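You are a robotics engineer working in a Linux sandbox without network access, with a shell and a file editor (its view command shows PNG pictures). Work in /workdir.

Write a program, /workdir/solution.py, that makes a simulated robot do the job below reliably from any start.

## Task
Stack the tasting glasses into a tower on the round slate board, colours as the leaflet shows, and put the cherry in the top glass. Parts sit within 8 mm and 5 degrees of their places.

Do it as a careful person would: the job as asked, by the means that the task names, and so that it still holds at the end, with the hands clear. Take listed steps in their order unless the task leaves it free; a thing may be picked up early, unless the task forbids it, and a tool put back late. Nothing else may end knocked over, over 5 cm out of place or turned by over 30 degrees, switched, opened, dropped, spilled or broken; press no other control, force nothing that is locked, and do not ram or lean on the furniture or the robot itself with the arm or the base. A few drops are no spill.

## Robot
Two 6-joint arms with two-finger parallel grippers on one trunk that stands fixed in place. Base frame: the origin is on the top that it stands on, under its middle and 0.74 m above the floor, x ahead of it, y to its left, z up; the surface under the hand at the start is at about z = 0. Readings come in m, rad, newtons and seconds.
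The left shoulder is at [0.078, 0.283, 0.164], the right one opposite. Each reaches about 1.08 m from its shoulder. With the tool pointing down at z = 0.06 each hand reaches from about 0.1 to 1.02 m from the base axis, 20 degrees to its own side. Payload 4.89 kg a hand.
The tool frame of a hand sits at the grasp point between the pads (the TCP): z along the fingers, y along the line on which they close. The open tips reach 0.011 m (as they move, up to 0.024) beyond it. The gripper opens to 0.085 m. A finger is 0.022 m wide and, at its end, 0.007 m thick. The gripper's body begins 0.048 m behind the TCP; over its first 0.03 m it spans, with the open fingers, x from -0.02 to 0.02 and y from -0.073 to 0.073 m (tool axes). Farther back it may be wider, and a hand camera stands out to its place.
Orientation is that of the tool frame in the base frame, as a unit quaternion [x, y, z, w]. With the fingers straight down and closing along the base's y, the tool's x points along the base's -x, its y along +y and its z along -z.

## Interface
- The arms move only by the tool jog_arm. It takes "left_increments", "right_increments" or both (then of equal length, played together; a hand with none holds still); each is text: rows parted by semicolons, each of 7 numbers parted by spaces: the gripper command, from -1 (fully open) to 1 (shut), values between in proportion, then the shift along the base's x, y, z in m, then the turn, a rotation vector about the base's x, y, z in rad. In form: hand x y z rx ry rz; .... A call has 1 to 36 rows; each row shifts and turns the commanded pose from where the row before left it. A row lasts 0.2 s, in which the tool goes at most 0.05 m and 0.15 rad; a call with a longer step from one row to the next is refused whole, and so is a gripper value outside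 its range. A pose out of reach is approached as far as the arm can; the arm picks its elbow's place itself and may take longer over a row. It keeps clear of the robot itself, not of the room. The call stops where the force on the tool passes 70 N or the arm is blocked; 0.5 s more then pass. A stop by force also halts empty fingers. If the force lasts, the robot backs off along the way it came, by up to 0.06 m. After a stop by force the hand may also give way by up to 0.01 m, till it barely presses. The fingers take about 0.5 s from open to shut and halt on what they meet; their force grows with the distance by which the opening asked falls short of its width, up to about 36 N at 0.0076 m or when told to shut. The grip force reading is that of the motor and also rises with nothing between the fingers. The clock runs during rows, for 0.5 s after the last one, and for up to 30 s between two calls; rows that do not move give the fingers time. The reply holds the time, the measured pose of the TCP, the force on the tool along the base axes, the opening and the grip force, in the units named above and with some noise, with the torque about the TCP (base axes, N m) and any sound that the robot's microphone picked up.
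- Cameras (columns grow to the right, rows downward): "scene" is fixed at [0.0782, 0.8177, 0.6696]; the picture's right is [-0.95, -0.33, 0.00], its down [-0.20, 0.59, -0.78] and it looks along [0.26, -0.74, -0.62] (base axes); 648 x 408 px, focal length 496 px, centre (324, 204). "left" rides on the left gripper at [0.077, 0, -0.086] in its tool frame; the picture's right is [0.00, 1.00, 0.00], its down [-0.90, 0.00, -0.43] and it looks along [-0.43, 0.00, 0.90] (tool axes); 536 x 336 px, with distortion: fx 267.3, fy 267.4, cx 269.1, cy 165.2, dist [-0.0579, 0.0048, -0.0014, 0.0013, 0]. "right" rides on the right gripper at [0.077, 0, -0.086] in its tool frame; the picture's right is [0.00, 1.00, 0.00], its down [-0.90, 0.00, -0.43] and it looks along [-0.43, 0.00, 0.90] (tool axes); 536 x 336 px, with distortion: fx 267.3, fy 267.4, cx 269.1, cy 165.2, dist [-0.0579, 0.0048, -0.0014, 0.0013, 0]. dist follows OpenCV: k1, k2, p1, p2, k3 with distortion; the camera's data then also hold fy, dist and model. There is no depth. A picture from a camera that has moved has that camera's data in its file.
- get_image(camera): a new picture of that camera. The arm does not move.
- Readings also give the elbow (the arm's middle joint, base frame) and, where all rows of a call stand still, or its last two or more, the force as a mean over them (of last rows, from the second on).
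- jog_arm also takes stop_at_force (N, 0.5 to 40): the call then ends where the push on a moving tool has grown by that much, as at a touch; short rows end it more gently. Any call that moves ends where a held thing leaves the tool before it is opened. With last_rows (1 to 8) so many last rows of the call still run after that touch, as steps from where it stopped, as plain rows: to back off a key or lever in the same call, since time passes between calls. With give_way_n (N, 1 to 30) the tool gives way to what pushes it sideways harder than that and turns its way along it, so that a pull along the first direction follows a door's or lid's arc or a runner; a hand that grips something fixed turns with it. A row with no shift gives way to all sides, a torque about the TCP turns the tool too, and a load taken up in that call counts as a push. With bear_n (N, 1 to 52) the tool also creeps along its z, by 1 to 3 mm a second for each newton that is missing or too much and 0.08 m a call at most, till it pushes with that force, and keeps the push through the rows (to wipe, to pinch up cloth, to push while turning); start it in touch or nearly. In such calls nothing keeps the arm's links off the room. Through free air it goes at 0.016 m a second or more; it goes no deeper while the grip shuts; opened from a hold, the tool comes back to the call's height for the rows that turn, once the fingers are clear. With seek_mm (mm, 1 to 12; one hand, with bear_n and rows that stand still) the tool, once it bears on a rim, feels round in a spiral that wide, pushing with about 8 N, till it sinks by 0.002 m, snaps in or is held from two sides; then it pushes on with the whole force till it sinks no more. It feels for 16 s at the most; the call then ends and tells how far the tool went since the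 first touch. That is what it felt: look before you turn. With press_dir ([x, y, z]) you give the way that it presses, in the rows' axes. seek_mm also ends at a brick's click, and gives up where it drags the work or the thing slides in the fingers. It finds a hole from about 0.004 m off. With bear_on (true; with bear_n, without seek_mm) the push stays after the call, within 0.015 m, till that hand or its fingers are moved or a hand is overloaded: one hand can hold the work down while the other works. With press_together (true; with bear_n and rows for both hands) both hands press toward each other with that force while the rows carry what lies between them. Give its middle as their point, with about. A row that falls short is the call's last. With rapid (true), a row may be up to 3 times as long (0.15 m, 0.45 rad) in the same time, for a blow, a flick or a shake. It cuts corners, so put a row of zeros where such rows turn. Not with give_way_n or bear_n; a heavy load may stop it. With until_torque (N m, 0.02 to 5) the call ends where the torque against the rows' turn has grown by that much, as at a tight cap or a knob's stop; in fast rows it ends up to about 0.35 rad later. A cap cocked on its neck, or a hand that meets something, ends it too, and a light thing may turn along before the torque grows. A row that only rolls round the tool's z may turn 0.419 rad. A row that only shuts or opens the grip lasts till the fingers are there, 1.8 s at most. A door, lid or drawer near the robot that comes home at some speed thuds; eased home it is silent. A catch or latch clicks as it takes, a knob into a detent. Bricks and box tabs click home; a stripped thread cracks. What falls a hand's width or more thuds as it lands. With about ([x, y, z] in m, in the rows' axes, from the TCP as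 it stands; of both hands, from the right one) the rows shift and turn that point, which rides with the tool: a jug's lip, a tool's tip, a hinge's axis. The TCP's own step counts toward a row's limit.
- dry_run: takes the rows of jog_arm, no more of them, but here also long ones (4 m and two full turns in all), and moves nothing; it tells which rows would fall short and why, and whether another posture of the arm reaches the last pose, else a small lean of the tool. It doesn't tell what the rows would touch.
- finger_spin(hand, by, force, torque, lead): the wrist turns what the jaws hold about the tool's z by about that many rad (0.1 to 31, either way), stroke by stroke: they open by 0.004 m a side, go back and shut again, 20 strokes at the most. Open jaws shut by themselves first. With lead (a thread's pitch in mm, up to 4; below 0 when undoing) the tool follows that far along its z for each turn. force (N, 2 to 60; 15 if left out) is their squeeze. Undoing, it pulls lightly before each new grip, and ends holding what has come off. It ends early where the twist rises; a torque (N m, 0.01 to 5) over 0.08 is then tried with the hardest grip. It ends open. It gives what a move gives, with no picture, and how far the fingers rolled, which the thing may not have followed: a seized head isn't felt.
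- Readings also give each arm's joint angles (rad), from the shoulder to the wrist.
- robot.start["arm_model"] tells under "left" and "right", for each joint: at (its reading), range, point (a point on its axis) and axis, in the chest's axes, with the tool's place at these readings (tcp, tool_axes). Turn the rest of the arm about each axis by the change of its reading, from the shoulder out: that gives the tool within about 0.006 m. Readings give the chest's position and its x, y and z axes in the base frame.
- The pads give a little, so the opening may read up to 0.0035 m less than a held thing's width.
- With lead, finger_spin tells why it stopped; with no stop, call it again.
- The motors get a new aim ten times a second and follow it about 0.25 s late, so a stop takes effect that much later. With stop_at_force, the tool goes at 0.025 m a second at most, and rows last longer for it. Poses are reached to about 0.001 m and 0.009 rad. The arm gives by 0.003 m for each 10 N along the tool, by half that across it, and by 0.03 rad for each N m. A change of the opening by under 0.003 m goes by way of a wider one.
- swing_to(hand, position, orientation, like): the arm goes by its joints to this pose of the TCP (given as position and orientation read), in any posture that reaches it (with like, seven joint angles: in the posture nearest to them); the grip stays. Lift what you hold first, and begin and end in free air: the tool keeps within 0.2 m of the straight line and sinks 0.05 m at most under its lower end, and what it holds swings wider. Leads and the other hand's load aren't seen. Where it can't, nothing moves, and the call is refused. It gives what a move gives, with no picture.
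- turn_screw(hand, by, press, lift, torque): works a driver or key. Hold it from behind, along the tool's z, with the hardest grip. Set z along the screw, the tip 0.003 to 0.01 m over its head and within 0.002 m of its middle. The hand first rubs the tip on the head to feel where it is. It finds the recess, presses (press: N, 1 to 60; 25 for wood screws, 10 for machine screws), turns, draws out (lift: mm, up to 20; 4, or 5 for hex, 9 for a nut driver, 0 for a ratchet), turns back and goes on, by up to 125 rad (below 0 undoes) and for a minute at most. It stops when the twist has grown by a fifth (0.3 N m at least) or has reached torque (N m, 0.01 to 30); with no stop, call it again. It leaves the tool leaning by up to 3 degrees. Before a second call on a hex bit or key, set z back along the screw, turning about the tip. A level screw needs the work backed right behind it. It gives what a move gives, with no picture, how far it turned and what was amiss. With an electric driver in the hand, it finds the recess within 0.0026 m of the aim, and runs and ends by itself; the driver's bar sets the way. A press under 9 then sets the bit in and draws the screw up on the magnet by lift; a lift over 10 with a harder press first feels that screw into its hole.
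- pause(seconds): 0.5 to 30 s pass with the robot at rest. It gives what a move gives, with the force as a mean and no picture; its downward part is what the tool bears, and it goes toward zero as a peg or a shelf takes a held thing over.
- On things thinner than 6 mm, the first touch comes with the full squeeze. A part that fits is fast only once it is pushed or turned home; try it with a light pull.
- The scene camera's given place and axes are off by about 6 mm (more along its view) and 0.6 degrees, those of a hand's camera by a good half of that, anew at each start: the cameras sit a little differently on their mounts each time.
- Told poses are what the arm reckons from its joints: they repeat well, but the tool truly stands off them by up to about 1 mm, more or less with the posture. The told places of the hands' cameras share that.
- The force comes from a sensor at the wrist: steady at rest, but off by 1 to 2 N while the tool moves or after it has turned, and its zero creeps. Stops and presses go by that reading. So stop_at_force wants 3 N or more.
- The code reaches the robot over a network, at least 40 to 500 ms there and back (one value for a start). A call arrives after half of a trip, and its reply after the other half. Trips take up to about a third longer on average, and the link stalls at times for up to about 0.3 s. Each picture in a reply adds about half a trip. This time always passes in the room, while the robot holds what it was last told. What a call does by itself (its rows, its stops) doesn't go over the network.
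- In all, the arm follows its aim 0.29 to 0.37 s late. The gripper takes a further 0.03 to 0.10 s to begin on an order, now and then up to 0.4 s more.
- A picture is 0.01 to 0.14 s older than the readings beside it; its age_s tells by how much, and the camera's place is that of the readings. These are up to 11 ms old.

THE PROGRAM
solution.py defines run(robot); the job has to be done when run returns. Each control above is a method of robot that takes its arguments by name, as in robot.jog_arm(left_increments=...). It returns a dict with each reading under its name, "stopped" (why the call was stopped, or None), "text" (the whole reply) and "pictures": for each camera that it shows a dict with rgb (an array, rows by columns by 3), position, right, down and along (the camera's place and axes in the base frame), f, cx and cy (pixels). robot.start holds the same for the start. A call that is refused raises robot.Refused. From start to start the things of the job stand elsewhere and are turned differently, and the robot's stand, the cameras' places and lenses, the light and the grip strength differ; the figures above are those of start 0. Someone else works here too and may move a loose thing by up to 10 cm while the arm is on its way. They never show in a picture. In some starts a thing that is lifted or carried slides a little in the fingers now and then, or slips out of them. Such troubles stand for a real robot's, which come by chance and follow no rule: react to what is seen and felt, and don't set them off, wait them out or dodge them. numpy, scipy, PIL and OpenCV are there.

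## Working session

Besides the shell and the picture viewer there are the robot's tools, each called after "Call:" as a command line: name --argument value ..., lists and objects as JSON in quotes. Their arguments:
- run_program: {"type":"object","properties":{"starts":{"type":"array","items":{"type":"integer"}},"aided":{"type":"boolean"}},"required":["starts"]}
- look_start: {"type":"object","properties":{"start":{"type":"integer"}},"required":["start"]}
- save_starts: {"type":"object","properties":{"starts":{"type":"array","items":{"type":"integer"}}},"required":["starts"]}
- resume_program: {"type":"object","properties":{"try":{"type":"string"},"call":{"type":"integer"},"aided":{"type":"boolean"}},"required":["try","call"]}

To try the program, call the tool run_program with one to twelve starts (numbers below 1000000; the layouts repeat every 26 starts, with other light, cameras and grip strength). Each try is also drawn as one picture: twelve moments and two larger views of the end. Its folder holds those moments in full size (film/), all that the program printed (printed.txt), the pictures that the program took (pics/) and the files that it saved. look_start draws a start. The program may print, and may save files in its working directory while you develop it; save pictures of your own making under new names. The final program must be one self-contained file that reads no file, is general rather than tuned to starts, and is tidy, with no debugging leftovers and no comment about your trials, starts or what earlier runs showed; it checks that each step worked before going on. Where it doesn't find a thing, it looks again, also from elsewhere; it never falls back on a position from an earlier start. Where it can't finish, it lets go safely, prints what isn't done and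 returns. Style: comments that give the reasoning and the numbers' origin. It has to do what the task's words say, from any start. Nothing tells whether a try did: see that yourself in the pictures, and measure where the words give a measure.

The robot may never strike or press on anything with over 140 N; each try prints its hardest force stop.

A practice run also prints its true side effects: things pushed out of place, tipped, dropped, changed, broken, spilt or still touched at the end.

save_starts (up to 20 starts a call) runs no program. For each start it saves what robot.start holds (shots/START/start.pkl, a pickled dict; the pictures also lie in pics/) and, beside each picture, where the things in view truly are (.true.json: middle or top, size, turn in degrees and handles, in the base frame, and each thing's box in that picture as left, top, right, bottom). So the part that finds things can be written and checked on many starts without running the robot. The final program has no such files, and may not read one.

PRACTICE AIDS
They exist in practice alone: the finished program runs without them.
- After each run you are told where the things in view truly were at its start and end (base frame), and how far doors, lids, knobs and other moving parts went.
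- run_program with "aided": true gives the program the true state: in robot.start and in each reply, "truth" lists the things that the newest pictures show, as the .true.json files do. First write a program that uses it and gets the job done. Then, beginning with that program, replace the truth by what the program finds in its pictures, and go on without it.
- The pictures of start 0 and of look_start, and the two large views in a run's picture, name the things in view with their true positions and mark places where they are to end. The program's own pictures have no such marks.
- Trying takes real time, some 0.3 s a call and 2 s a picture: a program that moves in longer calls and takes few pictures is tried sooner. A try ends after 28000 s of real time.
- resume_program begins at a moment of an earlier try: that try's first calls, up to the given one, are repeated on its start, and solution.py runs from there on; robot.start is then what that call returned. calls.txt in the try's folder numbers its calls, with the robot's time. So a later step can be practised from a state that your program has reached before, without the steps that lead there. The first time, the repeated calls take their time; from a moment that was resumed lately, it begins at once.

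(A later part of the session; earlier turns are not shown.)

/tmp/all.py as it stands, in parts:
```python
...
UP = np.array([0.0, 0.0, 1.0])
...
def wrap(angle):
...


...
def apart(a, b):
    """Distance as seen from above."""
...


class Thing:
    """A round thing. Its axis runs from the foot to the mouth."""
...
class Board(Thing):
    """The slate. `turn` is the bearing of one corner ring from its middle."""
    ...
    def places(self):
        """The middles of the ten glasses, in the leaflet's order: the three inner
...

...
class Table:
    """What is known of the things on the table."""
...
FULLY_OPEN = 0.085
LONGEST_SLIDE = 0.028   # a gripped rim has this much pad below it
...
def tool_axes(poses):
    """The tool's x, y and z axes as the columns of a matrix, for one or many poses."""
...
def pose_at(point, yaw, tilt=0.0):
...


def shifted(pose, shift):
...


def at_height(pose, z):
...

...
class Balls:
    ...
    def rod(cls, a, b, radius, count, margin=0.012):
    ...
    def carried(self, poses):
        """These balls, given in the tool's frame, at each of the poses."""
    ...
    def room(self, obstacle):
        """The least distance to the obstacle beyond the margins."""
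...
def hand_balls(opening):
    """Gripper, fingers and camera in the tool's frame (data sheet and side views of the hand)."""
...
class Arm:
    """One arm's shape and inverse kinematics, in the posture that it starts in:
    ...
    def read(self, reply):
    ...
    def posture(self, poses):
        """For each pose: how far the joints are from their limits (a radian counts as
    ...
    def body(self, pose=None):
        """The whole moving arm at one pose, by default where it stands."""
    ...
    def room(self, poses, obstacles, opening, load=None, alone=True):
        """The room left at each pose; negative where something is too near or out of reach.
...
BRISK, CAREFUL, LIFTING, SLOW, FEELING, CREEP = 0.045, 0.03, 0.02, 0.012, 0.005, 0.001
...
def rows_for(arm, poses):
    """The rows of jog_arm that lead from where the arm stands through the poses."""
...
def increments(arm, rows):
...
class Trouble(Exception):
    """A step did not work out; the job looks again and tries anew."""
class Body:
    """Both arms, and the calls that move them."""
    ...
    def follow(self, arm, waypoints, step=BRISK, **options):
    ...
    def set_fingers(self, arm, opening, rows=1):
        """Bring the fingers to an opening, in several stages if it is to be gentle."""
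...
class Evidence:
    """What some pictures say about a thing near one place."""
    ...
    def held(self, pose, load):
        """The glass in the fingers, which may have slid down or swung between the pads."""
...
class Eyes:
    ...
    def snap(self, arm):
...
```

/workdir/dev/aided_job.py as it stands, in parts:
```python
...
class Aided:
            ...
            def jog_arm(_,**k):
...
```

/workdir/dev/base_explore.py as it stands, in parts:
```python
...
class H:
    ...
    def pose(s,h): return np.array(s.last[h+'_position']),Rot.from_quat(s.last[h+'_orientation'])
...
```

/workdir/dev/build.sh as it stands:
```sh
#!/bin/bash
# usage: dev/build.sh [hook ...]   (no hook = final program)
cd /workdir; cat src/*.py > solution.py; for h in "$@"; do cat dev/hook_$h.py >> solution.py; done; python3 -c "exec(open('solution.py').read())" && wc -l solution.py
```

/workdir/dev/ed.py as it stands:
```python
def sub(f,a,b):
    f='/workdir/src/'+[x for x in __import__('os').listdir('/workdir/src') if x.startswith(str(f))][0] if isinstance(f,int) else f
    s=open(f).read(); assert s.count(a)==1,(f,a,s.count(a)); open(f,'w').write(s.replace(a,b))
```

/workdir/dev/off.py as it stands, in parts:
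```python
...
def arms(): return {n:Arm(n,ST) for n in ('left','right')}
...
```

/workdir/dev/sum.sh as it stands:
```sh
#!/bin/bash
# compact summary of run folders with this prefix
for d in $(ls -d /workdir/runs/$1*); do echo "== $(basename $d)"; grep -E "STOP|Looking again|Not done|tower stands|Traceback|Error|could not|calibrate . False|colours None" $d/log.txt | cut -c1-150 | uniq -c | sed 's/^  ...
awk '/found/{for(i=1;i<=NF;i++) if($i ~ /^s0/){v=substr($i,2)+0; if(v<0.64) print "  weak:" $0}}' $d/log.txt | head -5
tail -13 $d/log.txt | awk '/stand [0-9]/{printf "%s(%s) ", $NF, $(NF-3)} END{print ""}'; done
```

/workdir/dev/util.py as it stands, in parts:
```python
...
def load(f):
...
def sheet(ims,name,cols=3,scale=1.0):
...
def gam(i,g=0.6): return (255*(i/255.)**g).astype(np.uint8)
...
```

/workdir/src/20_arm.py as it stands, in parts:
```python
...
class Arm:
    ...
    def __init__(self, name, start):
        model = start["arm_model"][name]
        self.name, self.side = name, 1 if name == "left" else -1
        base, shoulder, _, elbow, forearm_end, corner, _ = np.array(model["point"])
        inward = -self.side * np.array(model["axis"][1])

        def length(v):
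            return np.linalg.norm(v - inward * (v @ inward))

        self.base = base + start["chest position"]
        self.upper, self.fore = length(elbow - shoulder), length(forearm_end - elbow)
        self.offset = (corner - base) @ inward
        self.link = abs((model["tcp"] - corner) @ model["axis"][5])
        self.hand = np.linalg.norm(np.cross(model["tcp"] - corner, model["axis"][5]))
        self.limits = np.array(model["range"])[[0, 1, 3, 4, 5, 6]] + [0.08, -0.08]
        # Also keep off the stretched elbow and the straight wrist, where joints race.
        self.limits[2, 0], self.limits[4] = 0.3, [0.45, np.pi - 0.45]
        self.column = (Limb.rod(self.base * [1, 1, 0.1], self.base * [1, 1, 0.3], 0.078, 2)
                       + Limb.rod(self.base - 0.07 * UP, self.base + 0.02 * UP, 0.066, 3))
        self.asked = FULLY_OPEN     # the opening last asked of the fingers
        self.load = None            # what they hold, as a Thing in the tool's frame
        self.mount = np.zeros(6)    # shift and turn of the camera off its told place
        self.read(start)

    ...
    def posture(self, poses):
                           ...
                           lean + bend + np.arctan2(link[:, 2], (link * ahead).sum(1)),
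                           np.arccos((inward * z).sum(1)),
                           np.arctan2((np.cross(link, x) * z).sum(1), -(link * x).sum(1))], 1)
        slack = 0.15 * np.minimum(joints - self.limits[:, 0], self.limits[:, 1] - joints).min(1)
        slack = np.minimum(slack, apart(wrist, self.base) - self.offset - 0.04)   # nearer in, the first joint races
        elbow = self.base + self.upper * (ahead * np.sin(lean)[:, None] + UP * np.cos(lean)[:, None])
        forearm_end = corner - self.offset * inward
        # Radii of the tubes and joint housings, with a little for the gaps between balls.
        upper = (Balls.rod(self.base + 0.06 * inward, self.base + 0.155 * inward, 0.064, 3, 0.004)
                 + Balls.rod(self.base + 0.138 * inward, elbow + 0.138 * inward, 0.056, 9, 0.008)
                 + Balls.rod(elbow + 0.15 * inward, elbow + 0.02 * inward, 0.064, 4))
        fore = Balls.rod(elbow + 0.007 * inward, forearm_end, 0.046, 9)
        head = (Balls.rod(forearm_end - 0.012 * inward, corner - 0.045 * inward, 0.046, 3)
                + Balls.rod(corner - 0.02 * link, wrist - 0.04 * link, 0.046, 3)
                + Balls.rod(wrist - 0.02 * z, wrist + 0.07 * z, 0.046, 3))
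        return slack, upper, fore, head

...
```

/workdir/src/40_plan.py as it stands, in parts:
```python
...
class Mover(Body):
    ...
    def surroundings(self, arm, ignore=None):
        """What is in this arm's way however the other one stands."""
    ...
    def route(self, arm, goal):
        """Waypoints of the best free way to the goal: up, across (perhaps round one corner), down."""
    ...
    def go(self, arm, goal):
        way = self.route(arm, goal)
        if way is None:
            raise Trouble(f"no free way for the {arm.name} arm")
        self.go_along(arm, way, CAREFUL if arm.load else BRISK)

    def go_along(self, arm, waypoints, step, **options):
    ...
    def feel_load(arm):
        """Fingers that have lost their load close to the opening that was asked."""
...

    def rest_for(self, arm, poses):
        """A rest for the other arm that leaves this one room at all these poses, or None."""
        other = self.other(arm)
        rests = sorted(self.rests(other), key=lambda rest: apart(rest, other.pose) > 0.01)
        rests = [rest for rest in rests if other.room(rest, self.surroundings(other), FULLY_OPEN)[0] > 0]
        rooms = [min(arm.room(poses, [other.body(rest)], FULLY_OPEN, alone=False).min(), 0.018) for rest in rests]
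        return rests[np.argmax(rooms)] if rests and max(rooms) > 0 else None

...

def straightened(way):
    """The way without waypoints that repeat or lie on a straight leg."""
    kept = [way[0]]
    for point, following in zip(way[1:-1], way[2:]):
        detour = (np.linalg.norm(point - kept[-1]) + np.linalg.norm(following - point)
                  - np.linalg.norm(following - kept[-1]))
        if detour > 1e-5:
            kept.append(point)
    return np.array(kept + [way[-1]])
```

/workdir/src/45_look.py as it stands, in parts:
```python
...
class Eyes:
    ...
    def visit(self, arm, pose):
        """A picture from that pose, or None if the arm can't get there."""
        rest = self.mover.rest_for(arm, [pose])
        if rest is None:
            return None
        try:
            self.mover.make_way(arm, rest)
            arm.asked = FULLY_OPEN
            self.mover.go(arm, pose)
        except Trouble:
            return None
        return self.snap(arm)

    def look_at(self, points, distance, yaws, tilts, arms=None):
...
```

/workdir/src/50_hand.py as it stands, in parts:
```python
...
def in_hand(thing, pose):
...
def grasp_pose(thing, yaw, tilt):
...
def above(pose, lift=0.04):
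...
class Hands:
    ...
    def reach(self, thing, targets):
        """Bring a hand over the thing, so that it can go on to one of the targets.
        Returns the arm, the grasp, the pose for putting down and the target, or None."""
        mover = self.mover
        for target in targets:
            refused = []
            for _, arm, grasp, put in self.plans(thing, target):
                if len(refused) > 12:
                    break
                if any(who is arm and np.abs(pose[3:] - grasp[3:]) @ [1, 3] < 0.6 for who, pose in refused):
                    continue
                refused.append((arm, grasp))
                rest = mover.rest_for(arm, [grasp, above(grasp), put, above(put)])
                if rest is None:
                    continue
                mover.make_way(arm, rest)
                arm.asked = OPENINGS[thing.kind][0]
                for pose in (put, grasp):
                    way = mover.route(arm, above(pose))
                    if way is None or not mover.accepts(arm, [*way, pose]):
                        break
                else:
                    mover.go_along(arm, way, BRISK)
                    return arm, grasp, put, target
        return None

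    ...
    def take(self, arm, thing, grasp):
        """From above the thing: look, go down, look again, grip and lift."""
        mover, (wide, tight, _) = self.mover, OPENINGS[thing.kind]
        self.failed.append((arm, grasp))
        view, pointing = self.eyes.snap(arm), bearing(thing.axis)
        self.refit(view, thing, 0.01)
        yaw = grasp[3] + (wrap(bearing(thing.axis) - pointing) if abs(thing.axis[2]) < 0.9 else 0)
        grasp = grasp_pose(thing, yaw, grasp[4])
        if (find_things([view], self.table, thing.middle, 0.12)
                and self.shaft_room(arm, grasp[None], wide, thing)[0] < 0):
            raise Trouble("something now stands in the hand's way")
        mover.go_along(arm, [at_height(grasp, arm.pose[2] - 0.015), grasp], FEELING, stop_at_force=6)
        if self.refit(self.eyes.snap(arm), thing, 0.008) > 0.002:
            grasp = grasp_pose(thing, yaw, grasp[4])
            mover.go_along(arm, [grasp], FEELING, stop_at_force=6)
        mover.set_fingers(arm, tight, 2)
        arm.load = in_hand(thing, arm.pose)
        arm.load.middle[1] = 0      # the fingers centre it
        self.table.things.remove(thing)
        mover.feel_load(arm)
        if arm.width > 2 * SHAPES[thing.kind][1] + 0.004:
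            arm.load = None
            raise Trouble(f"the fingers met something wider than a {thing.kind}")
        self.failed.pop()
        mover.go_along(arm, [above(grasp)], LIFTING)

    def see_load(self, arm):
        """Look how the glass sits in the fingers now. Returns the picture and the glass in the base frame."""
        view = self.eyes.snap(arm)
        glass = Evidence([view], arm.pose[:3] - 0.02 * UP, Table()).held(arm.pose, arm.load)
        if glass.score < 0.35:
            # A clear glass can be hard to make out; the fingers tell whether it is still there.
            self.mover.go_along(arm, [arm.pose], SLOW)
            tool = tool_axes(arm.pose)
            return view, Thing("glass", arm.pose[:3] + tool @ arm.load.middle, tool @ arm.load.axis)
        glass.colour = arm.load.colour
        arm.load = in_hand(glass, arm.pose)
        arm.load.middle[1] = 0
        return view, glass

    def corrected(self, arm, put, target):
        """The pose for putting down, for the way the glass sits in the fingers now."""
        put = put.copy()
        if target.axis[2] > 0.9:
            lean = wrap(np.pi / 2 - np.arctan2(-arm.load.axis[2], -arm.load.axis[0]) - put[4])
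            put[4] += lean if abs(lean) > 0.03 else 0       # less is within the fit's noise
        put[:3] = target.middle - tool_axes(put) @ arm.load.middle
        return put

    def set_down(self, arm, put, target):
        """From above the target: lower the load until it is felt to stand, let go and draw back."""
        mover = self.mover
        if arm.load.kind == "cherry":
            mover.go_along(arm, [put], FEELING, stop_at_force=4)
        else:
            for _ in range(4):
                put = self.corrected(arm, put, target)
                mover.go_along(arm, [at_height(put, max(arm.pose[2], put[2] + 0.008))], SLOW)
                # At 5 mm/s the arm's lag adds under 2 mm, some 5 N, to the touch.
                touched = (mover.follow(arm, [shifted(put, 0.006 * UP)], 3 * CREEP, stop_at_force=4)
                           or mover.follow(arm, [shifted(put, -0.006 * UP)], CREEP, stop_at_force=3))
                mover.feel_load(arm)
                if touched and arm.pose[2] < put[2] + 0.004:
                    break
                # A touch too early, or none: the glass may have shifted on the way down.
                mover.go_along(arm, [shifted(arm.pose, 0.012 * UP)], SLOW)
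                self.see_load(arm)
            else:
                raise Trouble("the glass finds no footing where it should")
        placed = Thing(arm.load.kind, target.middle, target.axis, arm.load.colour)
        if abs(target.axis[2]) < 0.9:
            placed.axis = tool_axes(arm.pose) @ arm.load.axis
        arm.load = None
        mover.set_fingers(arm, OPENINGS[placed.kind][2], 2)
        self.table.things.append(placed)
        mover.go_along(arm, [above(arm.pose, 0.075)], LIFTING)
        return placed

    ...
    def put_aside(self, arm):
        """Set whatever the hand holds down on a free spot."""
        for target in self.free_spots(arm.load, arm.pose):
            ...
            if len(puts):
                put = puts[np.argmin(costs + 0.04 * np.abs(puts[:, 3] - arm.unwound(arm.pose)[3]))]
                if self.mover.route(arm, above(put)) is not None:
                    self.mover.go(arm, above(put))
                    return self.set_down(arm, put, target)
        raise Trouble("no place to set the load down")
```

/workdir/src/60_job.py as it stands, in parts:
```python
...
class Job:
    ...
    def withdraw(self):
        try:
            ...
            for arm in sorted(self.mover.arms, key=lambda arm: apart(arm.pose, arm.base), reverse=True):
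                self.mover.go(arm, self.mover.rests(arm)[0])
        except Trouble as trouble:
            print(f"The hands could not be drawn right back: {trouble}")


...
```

View /workdir/my/a.jpg

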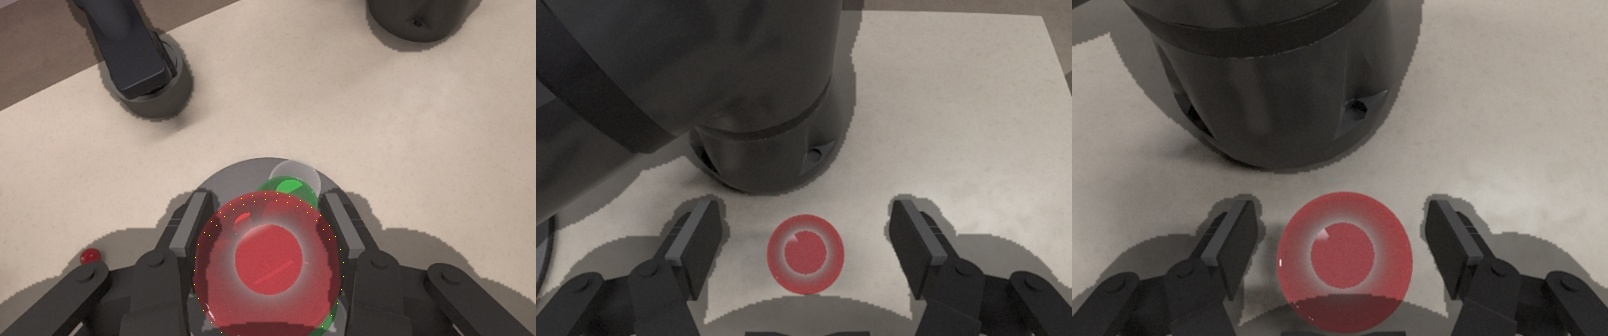

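```bash
cd /workdir && cat > dev/hook_probe.py <<'E'


def run(robot):
    np.set_printoptions(suppress=True, precision=4)
    b=Body(robot); a=b.arms[0]; a.asked=0.04
    print(a.pose, a.force, robot.start['left_joint angles'])
    _,up,fo,he=a.posture(a.pose[None])
    for z in np.arange(0,0.085,0.01):
        p=shifted(a.pose,z*UP)[None]; _,up,fo,he=a.posture(p); h=hand_balls(.051).carried(p)
        t=robot.dry_run(**increments(a,rows_for(a,p)))['text']
        print(round(z,3),'col',h.room(a.column),'upper',h.room(up),he.room(up),'fore',h.room(fo),t[:130])
    for k in range(10):
        r=robot.jog_arm(**increments(a,np.array([[0,0,.004,0,0,0]]))); a.read(r); print(a.pose,a.force,r['stopped'])
E
dev/build.sh probe; python3 -c "
import json,glob
f=glob.glob('/workdir/shots/0/**/*.true.json',recursive=True); print(f); print(str(json.load(open(f[0])))[:400])"
```

```text
1768 solution.py
['/workdir/shots/0/pics/000_scene.true.json', '/workdir/shots/0/pics/000_right.true.json', '/workdir/shots/0/pics/000_left.true.json']
{'time_s': 0.0, 'things': [{'name': 'round slate board', 'centre': [0.318, 0.092, 0.005], 'size': [0.234, 0.234, 0.009], 'yaw': -93.0, 'tilt': 0, 'foot_top_z': [0.0, 0.009], 'box': [270, 189, 385, 266]}, {'name': 'blue tasting glass', 'centre': [0.422, 0.454, 0.03], 'size': [0.052, 0.052, 0.06], 'yaw': 90.0, 'tilt': 0, 'foot_top_z': [0.0, 0.06], 'box': [165, 315, 203, 364]}, {'name': 'blue tasting
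```

Call:
resume_program --try "011_start21" --call 330

```text
start 21: the program crashed; ended at 454 s after 0 calls; force stops 0; side effects: tower red is still touched; picture: runs/012_start21/film.png
truly, at the start (base frame, m): round slate board middle [0.195, 0.107, 0.005], turned 180.0 degrees; blue tasting glass middle [0.369, 0.261, 0.03], turned -170.0 degrees; blue tasting glass middle [0.215, -0.071, 0.03], turned -176.0 degrees; clear tasting glass middle [0.203, -0.247, 0.03], turned -121.0 degrees; clear tasting glass middle [0.355, -0.169, 0.03], turned -102.0 degrees; green tasting glass middle [0.459, -0.077, 0.03], turned 57.0 degrees; green tasting glass middle [0.35, 0.362, 0.03], turned -28.0 degrees; green tasting glass middle [0.36, 0.09, 0.03], turned 104.0 degrees; cocktail cherry middle [0.256, -0.163, 0.01], turned 114.0 degrees; leaflet middle [0.594, 0.213, 0.133], turned -88.0 degrees; cherry dish middle [0.35, -0.28, 0.006], turned -90.0 degrees
truly, at the end (base frame, m): round slate board middle [0.195, 0.107, 0.005], turned 180.0 degrees; blue tasting glass middle [0.227, 0.089, 0.039], turned -170.0 degrees; blue tasting glass middle [0.165, 0.09, 0.039], turned -176.0 degrees; blue tasting glass middle [0.196, 0.144, 0.039], turned -129.0 degrees; clear tasting glass middle [0.196, 0.034, 0.039], turned -106.0 degrees; clear tasting glass middle [0.134, 0.143, 0.039], turned -44.0 degrees; green tasting glass middle [0.197, 0.072, 0.099], turned 57.0 degrees; green tasting glass middle [0.164, 0.126, 0.099], turned -28.0 degrees; green tasting glass middle [0.225, 0.126, 0.099], turned 103.0 degrees; cocktail cherry middle [0.256, -0.163, 0.01], turned 114.0 degrees
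Traceback (most recent call last):
  File "solution.py", line 1760, in run
    b=Body(robot); a=b.arms[0]; a.asked=0.04
  File "solution.py", line 422, in __init__
    self.fixtures = MAST + Balls.rod(robot.start["pictures"]["scene"]["position"], 0, 0.09, 1)
                                     ~~~~~~~~~~~~~~~~~~~~~~~^^^^^^^^^
KeyError: 'scene'
```

```bash
cd /workdir && sed -i 's/    b=Body(robot)/    robot.start["pictures"]["scene"]={"position":np.array([0,2.,2])}\n    b=Body(robot)/' dev/hook_probe.py && dev/build.sh probe; cat > dev/t1.py <<'E'
exec(open('dev/off.py').read())
import json
for s in range(40):
    st=pickle.load(open(f'shots/{s}/start.pkl','rb')); A=[Arm(n,st) for n in ('left','right')]
    for t in [t for f in glob.glob(f'shots/{s}/pics/*.true.json') for t in json.load(open(f))['things']]:
        if 'board' in t['name']:
            b=Board(*t['centre'][:2],np.radians(t['yaw']+90)); print(s,min(apart(b.places()[6:9],a.base).min() for a in A).round(3),end='; '); break
E
python3 dev/t1.py
```

```text
1769 solution.py
0 0.382; 1 0.384; 2 0.413; 3 0.463; 4 0.363; 5 0.407; 6 0.427; 7 0.389; 8 0.356; 9 0.406; 10 0.371; 11 0.277; 12 0.339; 13 0.402; 14 0.427; 15 0.244; 16 0.363; 17 0.358; 18 0.472; 19 0.394; 20 0.403; 21 0.313; 22 0.363; 23 0.406; 24 0.399; 25 0.436; 26 0.382; 27 0.385; 28 0.413; 29 0.463; 30 0.363; 31 0.408; 32 0.427; 33 0.39; 34 0.356; 35 0.405; 36 0.371; 37 0.277; 38 0.339; 39 0.402; 
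```

Call:
resume_program --try "011_start21" --call 330

```text
start 21: the program ran to its end; ended at 463 s after 19 calls; force stops 0; side effects: tower red is still touched; picture: runs/013_start21/film.png
truly, at the start (base frame, m): round slate board middle [0.195, 0.107, 0.005], turned 180.0 degrees; blue tasting glass middle [0.369, 0.261, 0.03], turned -170.0 degrees; blue tasting glass middle [0.215, -0.071, 0.03], turned -176.0 degrees; clear tasting glass middle [0.203, -0.247, 0.03], turned -121.0 degrees; clear tasting glass middle [0.355, -0.169, 0.03], turned -102.0 degrees; green tasting glass middle [0.459, -0.077, 0.03], turned 57.0 degrees; green tasting glass middle [0.35, 0.362, 0.03], turned -28.0 degrees; green tasting glass middle [0.36, 0.09, 0.03], turned 104.0 degrees; cocktail cherry middle [0.256, -0.163, 0.01], turned 114.0 degrees; leaflet middle [0.594, 0.213, 0.133], turned -88.0 degrees; cherry dish middle [0.35, -0.28, 0.006], turned -90.0 degrees
truly, at the end (base frame, m): round slate board middle [0.195, 0.107, 0.005], turned 180.0 degrees; blue tasting glass middle [0.227, 0.089, 0.039], turned -170.0 degrees; blue tasting glass middle [0.165, 0.09, 0.039], turned -176.0 degrees; blue tasting glass middle [0.196, 0.144, 0.039], turned -129.0 degrees; clear tasting glass middle [0.196, 0.034, 0.039], turned -106.0 degrees; clear tasting glass middle [0.134, 0.143, 0.039], turned -44.0 degrees; green tasting glass middle [0.197, 0.072, 0.099], turned 57.0 degrees; green tasting glass middle [0.164, 0.126, 0.099], turned -28.0 degrees; green tasting glass middle [0.225, 0.126, 0.099], turned 103.0 degrees; red tasting glass middle [0.188, 0.458, 0.065], turned -3.0 degrees; cocktail cherry middle [0.256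, -0.163, 0.01], turned 114.0 degrees
[ 0.1817  0.4577  0.0506  0.0026 -0.7517] [1.5 1.2 2.4] [-0.616, -0.199, 0.0, 2.611, 1.758, 1.974, -0.476]
0.0 col [0.0215] upper [0.0218] [0.0711] fore [0.0371] every row is in reach
0.01 col [0.0214] upper [0.0234] [0.0767] fore [0.0371] every row is in reach
0.02 col [0.0223] upper [0.0257] [0.0825] fore [0.0371] every row is in reach
0.03 col [0.024] upper [0.0287] [0.0885] fore [0.0371] every row is in reach
0.04 col [0.0266] upper [0.0324] [0.0947] fore [0.0371] every row is in reach
0.05 col [0.03] upper [0.0358] [0.1012] fore [0.0371] every row is in reach
0.06 col [0.0337] upper [0.0332] [0.107] fore [0.0371] every row is in reach
0.07 col [0.0351] upper [0.0308] [0.1104] fore [0.0371] left hand would fall short: row 1 (row 1: the arm would meet the robot's body; short by 0.06 m and 0.0 rad; another posture of the
0.08 col [0.0345] upper [0.027] [0.1141] fore [0.0371] every row is in reach
[ 0.1812  0.4574  0.0532  0.0045 -0.7517] [ 4.1  1.  -2.8] None
[ 0.1814  0.4573  0.0531  0.0071 -0.7517] [ 1.8 -0.3 -0.4] stopped in row 1 (left hand): the arm was blocked (hand on the robot's body); the commanded pose is now the measured one
[ 0.1815  0.4574  0.0569  0.0045 -0.7517] [ 1.1  0.7 -2.4] None
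[ 0.1819  0.4572  0.0608  0.0045 -0.7517] [ 1.1  0.5 -2. ] None
[ 0.1813  0.4572  0.0645  0.0045 -0.7517] [ 1.1  0.2 -0.9] None
[ 0.1814  0.4573  0.0689  0.0045 -0.7517] [ 0.7 -0.3 -1.4] None
[ 0.1818  0.4573  0.0729  0.0045 -0.7517] [ 0.   0.2 -1.8] None
[ 0.1815  0.4571  0.0768  0.0045 -0.7517] [ 0.9  0.7 -1.4] None
[ 0.1814  0.4572  0.0806  0.0045 -0.7517] [ 0.1  0.4 -1.1] None
[ 0.1812  0.4571  0.0853  0.0045 -0.7517] [ 0.1  0.5 -1.7] None
```

```bash
cd /workdir
cat > dev/hook_probe.py <<'E'


def run(robot):
    np.set_printoptions(suppress=True, precision=1)
    b=Body(robot); a=b.arms[1]
    def truth():
        r=robot.get_image(camera='right')
        t=[t for t in r['truth'] if 'cocktail' in t['name']][0]
        return np.array(t['centre']),t['tilt']
    c=np.array([.487,-.277,.01]); home=np.array([.52,-.42,.01]); out=open('log.txt','w')
    a.asked=.045; b.follow(a,[pose_at([.487,-.3,.3],0),pose_at([.487,-.277,.13],0)])
    for name,tight,up,rel,h in [('base',.016,0,(.036,2),.051),('fast',.016,0,(.045,1),.051),('small',.016,0,(.0255,1),.051),('tips',.016,.004,(.045,1),.047),('tipsmall',.016,.004,(.0255,1),.038),('soft',.0195,.004,(.0255,1),.038)]:
        for k in range(3):
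            g=shifted(grasp_pose(Thing('cherry',c),0,0),up*UP); a.asked=.045
            b.follow(a,[at_height(g,.09),g],SLOW); b.set_fingers(a,tight,2); w=a.width
            p=shifted(grasp_pose(Thing('cherry',home),0,0),(up+h)*UP)
            b.follow(a,[at_height(g,p[2]),p],SLOW); c0,t0=truth()
            b.set_fingers(a,*rel); robot.pause(seconds=2); c,t=truth()
            print(name,round(w*1000,1),(c0-home)*1000,t0,'->',(c-c0)[:2]*1000,t,file=out,flush=True)
E
dev/build.sh probe
```

```text
1774 solution.py
```

Call:
run_program --starts '[33]' --aided true

```text
start 33: the program ran to its end; ended at 250 s after 148 calls; force stops 0; side effects: none; picture: runs/014_start33/film.png
truly, at the start (base frame, m): round slate board middle [0.247, -0.038, 0.005], turned -87.0 degrees; blue tasting glass middle [0.283, 0.317, 0.03], turned -8.0 degrees; clear tasting glass middle [0.408, -0.209, 0.03], turned -7.0 degrees; clear tasting glass middle [0.429, 0.361, 0.03], turned 78.0 degrees; clear tasting glass middle [0.184, -0.215, 0.03], turned 114.0 degrees; green tasting glass middle [0.309, -0.272, 0.03], turned -105.0 degrees; green tasting glass middle [0.2, 0.166, 0.03], turned -163.0 degrees; green tasting glass middle [0.207, -0.333, 0.03], turned -75.0 degrees; red tasting glass middle [0.289, 0.167, 0.03], turned -4.0 degrees; cocktail cherry middle [0.487, -0.277, 0.01], turned -29.0 degrees; leaflet middle [0.602, -0.009, 0.133], turned -94.0 degrees; cherry dish middle [0.35, -0.38, 0.006], turned -90.0 degrees
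truly, at the end (base frame, m): round slate board middle [0.247, -0.038, 0.005], turned -87.0 degrees; blue tasting glass middle [0.283, 0.317, 0.03], turned -8.0 degrees; clear tasting glass middle [0.408, -0.209, 0.03], turned -7.0 degrees; clear tasting glass middle [0.429, 0.361, 0.03], turned 78.0 degrees; clear tasting glass middle [0.184, -0.215, 0.03], turned 114.0 degrees; green tasting glass middle [0.309, -0.272, 0.03], turned -105.0 degrees; green tasting glass middle [0.2, 0.166, 0.03], turned -163.0 degrees; green tasting glass middle [0.207, -0.333, 0.03], turned -75.0 degrees; red tasting glass middle [0.289, 0.167, 0.03], turned -4.0 degrees; cocktail cherry middle [0.487, -0.394, 0.011], turned -171.0 degrees; cherry dish middle [0.35, -0.38, 0.006], turned -90.0 degrees; leaflet middle [0.602, -0.009, 0.133], turned -94.0 degrees
```

```bash
cd /workdir && cat runs/014_*/log.txt; python3 - <<'E'
import sys; sys.path.insert(0,'dev')
from util import *
ims=[]
for d in ('011_start0','011_start5','011_start7','011_start21'):
    fs=sorted(glob.glob(f'runs/{d}/p*.pkl'))
    ims.append(gam(load(fs[-6])['rgb'][150:290,200:340],.7)); ims.append(gam(load(fs[-5])['rgb'][70:210,200:340],.7))
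sheet(ims,'my/a.jpg',4,2.2)
E
```

```text
base 22.8 [ 0. -1. 51.] 2 -> [ -3. -69.] 0
base 22.5 [-1.  0. 50.] 1 -> [ 0. 23.] 107
base 21.9 [ 0.  0. 51.] 106 -> [-67. 102.] 0
fast 22.8 [ 0.  0. 52.] 2 -> [0. 9.] 41
fast 22.5 [ 0.  0. 53.] 41 -> [-11.  49.] 41
fast 21.9 [ 0.  0. 52.] 41 -> [-5. -2.] 73
small 21.3 [ 0.  0. 52.] 74 -> [0. 1.] 91
small 20.4 [-1.  1. 49.] 90 -> [-2.  9.] 41
small 22.5 [ 1.  0. 50.] 42 -> [ 6. 82.] 0
tips 22.8 [ 0.  0. 48.] 1 -> [ 40. -95.] 180
tips 22.8 [ 1.  1. 47.] 178 -> [   1. -151.] 140
tips 22.5 [-1.  0. 46.] 140 -> [ 2. 25.] 107
tipsmall 21.9 [ 1.  0. 37.] 105 -> [-6. 51.] 180
tipsmall 22.8 [-1.  1. 39.] 178 -> [ -29. -117.] 73
tipsmall 22.5 [ 0.  0. 36.] 74 -> [15. 41.] 140
soft 21.6 [ 0.  0. 39.] 131 -> [-8. 81.] 107
soft 21.9 [ 1.  0. 38.] 107 -> [-1. -3.] 107
soft 22.5 [-1.  0. 39.] 106 -> [-32.  26.] 41
```

View /workdir/my/a.jpg

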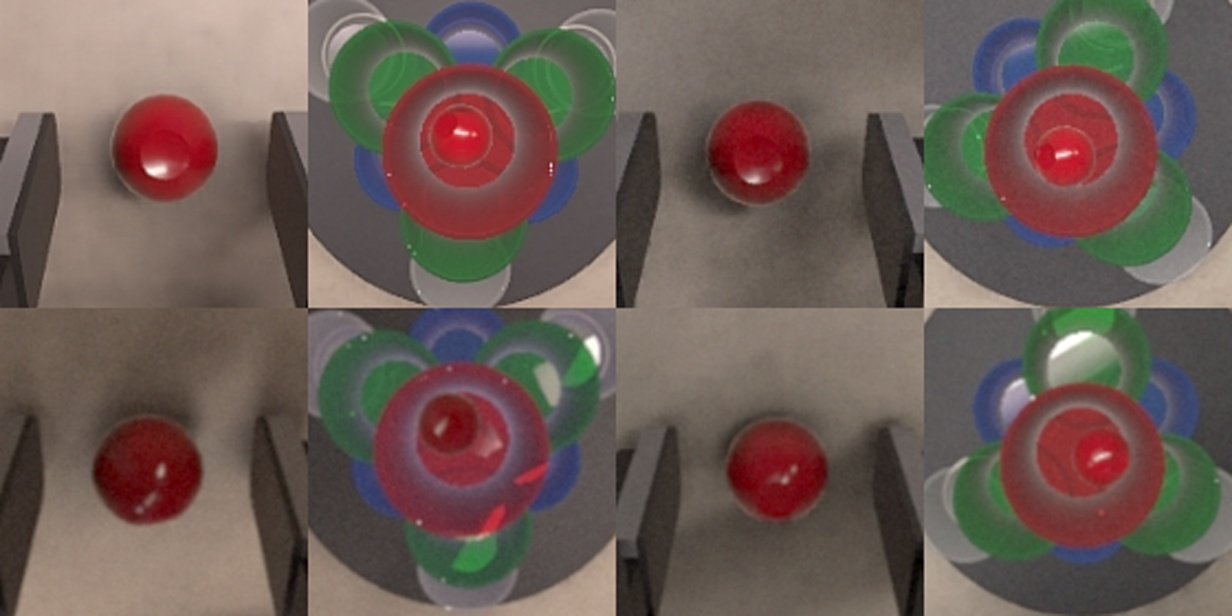

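```bash
cd /workdir && python3 - <<'E'
s=open('dev/hook_probe.py').read()
i=s.index("    for name,tight")
s=s[:i]+'''    V=[('hard-full',0.,0,.085),('mid-full',.016,0,.085),('soft-full',.0195,0,.085),('tips-hard',0.,.003,.085)]; k=0
    for n in range(70):
        name,tight,up,rel=V[k%len(V)]; h=.051-up
        g=shifted(grasp_pose(Thing('cherry',c),0,0),up*UP); a.asked=.045
        b.follow(a,[at_height(g,.09),g],SLOW); b.set_fingers(a,tight,2); w=a.width
        p=shifted(grasp_pose(Thing('cherry',home),0,0),(up+h)*UP)
        b.follow(a,[at_height(g,p[2]),p],SLOW); t0=t if n else 0
        b.set_fingers(a,rel); robot.pause(seconds=2); c,t=truth()
        if t0%180==0: print(name,round(w*1000,1),'->',(c-home)[:2]*1000,t,file=out,flush=True); k+=1
        if k==32: break
'''
open('dev/hook_probe.py','w').write(s)
E
dev/build.sh probe
```

```text
1776 solution.py
```

Call:
run_program --starts '[33]' --aided true

```text
start 33: the program ran to its end; ended at 956 s after 491 calls; force stops 0; side effects: none; picture: runs/015_start33/film.png
truly, at the start (base frame, m): round slate board middle [0.247, -0.038, 0.005], turned -87.0 degrees; blue tasting glass middle [0.283, 0.317, 0.03], turned -8.0 degrees; clear tasting glass middle [0.408, -0.209, 0.03], turned -7.0 degrees; clear tasting glass middle [0.429, 0.361, 0.03], turned 78.0 degrees; clear tasting glass middle [0.184, -0.215, 0.03], turned 114.0 degrees; green tasting glass middle [0.309, -0.272, 0.03], turned -105.0 degrees; green tasting glass middle [0.2, 0.166, 0.03], turned -163.0 degrees; green tasting glass middle [0.207, -0.333, 0.03], turned -75.0 degrees; red tasting glass middle [0.289, 0.167, 0.03], turned -4.0 degrees; cocktail cherry middle [0.487, -0.277, 0.01], turned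 -29.0 degrees; leaflet middle [0.602, -0.009, 0.133], turned -94.0 degrees; cherry dish middle [0.35, -0.38, 0.006], turned -90.0 degrees
truly, at the end (base frame, m): round slate board middle [0.247, -0.038, 0.005], turned -87.0 degrees; blue tasting glass middle [0.283, 0.317, 0.03], turned -8.0 degrees; clear tasting glass middle [0.408, -0.209, 0.03], turned -7.0 degrees; clear tasting glass middle [0.429, 0.361, 0.03], turned 78.0 degrees; clear tasting glass middle [0.184, -0.215, 0.03], turned 114.0 degrees; green tasting glass middle [0.309, -0.272, 0.03], turned -105.0 degrees; green tasting glass middle [0.2, 0.166, 0.03], turned -163.0 degrees; green tasting glass middle [0.207, -0.333, 0.03], turned -75.0 degrees; red tasting glass middle [0.289, 0.167, 0.03], turned -4.0 degrees; cocktail cherry middle [0.405, -0.44, 0.011], turned 140.0 degrees; cherry dish middle [0.344, -0.388, 0.006], turned -94.0 degrees; leaflet middle [0.602, -0.009, 0.133], turned -94.0 degrees
```

```bash
cd /workdir && sort -s -k1,1 runs/015_*/log.txt
```

```text
hard-full 22.8 -> [  0. -49.] 107
hard-full 21.9 -> [-66.  -9.] 180
hard-full 22.8 -> [-24. 131.] 41
hard-full 21.9 -> [ -22. -174.] 180
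hard-full 22.8 -> [-1. 24.] 73
hard-full 22.5 -> [48. 59.] 180
hard-full 22.5 -> [ -6. -22.] 107
mid-full 22.5 -> [ 4. 75.] 107
mid-full 22.5 -> [-4. 33.] 41
mid-full 22.8 -> [ -6. -24.] 41
mid-full 22.5 -> [-45.  44.] 140
mid-full 21.9 -> [1. 0.] 0
mid-full 22.8 -> [ 2. 20.] 73
mid-full 22.5 -> [  5. 136.] 180
soft-full 22.5 -> [ -9. -52.] 107
soft-full 22.8 -> [-10.  83.] 73
soft-full 21.9 -> [11. 60.] 41
soft-full 22.5 -> [15. 69.] 180
soft-full 21.9 -> [10. 46.] 107
soft-full 22.8 -> [ 7. 45.] 41
soft-full 22.5 -> [35. 59.] 140
tips-hard 21.9 -> [ 25. 109.] 139
tips-hard 22.8 -> [ 0. 34.] 0
tips-hard 22.5 -> [85. 38.] 0
tips-hard 22.8 -> [ -10. -115.] 73
tips-hard 22.8 -> [-9.  2.] 140
tips-hard 22.5 -> [  -9. -103.] 0
```

```bash
cd /workdir && python3 - <<'E'
exec(open('dev/ed.py').read())
sub(20,"Balls.rod(self.base + 0.06 * inward, self.base + 0.155 * inward, 0.064, 3, 0.004)","Balls.rod(self.base + 0.05 * inward, self.base + 0.155 * inward, 0.062, 5, 0.0)")
sub(20,"""        self.load = None            # what they hold, as a Thing in the tool's frame
""","""        self.load = None            # what they hold, as a Thing in the tool's frame
        self.gripped = None         # the same as it was first gripped, before any sliding
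""")
s=open('src/40_plan.py').read()
i=s.index("    def rest_for("); j=s.index("\n\ndef straightened")
s=s[:i]+'''    def rests_for(self, arm, poses):
        """The rests of the other arm that leave this one room at all these poses, the best first."""
        other = self.other(arm)
        rests = sorted(self.rests(other), key=lambda rest: apart(rest, other.pose) > 0.01)
        rests = [rest for rest in rests if other.room(rest, self.surroundings(other), FULLY_OPEN)[0] > 0.012]
        rests.append(other.pose)
        rooms = [min(arm.room(poses, [other.body(rest)], FULLY_OPEN, alone=False).min(), 0.018) for rest in rests]
        return [rests[i] for i in np.argsort(np.negative(rooms), kind="stable") if rooms[i] > 0]

    def make_way(self, arm, poses):
        """Send the other arm out of the way of these poses; if this one blocks that, it steps aside first."""
        other = self.other(arm)
        for rest in self.rests_for(arm, poses):
            if np.linalg.norm(other.pose[:3] - rest[:3]) < 0.01 or self.go(other, rest):
                return True
            asides = self.rests_for(other, [rest, other.pose])[:2]
            if any(self.go(arm, aside) for aside in asides) and self.go(other, rest):
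                return True
        return False
'''+s[j:]
open('src/40_plan.py','w').write(s)
sub(40,'''        way = self.route(arm, goal)
        if way is None:
            raise Trouble(f"no free way for the {arm.name} arm")
        self.go_along(arm, way, CAREFUL if arm.load else BRISK)
''','''        """Go to a pose. False, with nothing moved, if there is no free way."""
        way = self.route(arm, goal)
        if way is not None:
            self.go_along(arm, way, CAREFUL if arm.load else BRISK)
        return way is not None
''')
sub(45,'''        rest = self.mover.rest_for(arm, [pose])
        if rest is None:
            return None
        try:
            self.mover.make_way(arm, rest)
            arm.asked = FULLY_OPEN
            self.mover.go(arm, pose)
        except Trouble:
            return None
        return self.snap(arm)
''','''        arm.asked = FULLY_OPEN
        try:
            return self.snap(arm) if self.mover.make_way(arm, [pose]) and self.mover.go(arm, pose) else None
        except Trouble:
            return None
''')
sub(50,'''                rest = mover.rest_for(arm, [grasp, above(grasp), put, above(put)])
                if rest is None:
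                    continue
                mover.make_way(arm, rest)
''','''                if not mover.make_way(arm, [grasp, above(grasp), put, above(put)]):
                    continue
''')
sub(50,'''        arm.load = in_hand(thing, arm.pose)
''','''        arm.load = arm.gripped = in_hand(thing, arm.pose)
''')
s=open('src/50_hand.py').read()
i=s.index("    def see_load("); j=s.index("        placed = Thing(arm.load.kind")
s=s[:i]+'''    def see_load(self, arm):
        """Look how the glass sits in the fingers now. Returns the picture and the glass in the base frame."""
        view, backdrop = self.eyes.snap(arm), Table()
        backdrop.board = self.table.board
        glass = Evidence([view], arm.pose[:3] - 0.02 * UP, backdrop).held(arm.pose, arm.gripped)
        if glass.score < 0.35:
            # A clear glass can be hard to make out; the fingers tell whether it is still there.
            self.mover.go_along(arm, [arm.pose], SLOW)
            tool = tool_axes(arm.pose)
            return view, Thing("glass", arm.pose[:3] + tool @ arm.load.middle, tool @ arm.load.axis)
        glass.colour = arm.load.colour
        arm.load = in_hand(glass, arm.pose)
        arm.load.middle[1] = 0
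        return view, glass

    def corrected(self, arm, put, target):
        """The pose for putting down, for the way the glass sits in the fingers now."""
        put = put.copy()
        if target.axis[2] > 0.9:
            lean = wrap(np.pi / 2 - np.arctan2(-arm.load.axis[2], -arm.load.axis[0]) - put[4])
            put[4] += lean if abs(lean) > 0.03 else 0       # less is within the fit's noise
        put[:3] = target.middle - tool_axes(put) @ arm.load.middle
        return put

    def find_footing(self, arm, put, target):
        """Lower a glass until it stands. A picture tells little of how far it has slid toward
        the finger tips, so the whole range is felt through."""
        mover, earlier = self.mover, np.inf
        for _ in range(4):
            put = self.corrected(arm, put, target)
            unslid = (target.middle - tool_axes(put) @ arm.gripped.middle)[2]
            top = max(put[2], unslid + LONGEST_SLIDE) + 0.006
            mover.go_along(arm, [at_height(put, max(arm.pose[2], top)), at_height(put, top)], SLOW)
            # At 5 mm/s the arm's lag adds under 2 mm, some 5 N, to the touch.
            stopped = mover.follow(arm, [at_height(put, min(put[2], unslid) - 0.006)], CREEP, stop_at_force=3)
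            mover.feel_load(arm)
            if not stopped:
                break
            if "blocked" not in stopped:
                # A touch counts where one was expected, or where one was felt before.
                if np.abs(arm.pose[2] - [put[2], unslid, earlier]).min() < 0.004:
                    return
                earlier = arm.pose[2]
            mover.go_along(arm, [at_height(arm.pose, top)], SLOW)
            self.see_load(arm)
        mover.go_along(arm, [at_height(arm.pose, above(put)[2])], SLOW)
        raise Trouble("the glass finds no footing where it should")

    def set_down(self, arm, put, target):
        """From above the target: lower the load, let go and draw back."""
        mover = self.mover
        if arm.load.kind == "cherry":
            mover.go_along(arm, [put], FEELING, stop_at_force=4)
        else:
            self.find_footing(arm, put, target)
'''+s[j:]
open('src/50_hand.py','w').write(s)
sub(50,'''                if self.mover.route(arm, above(put)) is not None:
                    self.mover.go(arm, above(put))
''','''                if self.mover.go(arm, above(put)):
''')
sub(60,'''            self.mover.go(arm, above(put))
''','''            if not self.mover.go(arm, above(put)):
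                raise Trouble(f"no free way for the {thing.kind}")
''')
sub(60,'''                self.mover.go(arm, self.mover.rests(arm)[0])
''','''                other = self.mover.other(arm)
                if not any(self.mover.go(arm, rest) for rest in self.mover.rests_for(other, [other.pose])):
                    raise Trouble(f"no free way for the {arm.name} arm")
''')
E
sed -i 's/^            if (r\[.stopped.\] and/            if r["stopped"] and "as was asked" in r["stopped"] and not hasattr(_J,"said"): _J.said=1; print("touchtext",r["stopped"])\n&/' dev/hook_log.py
dev/build.sh log
```

```text
1814 solution.py
```

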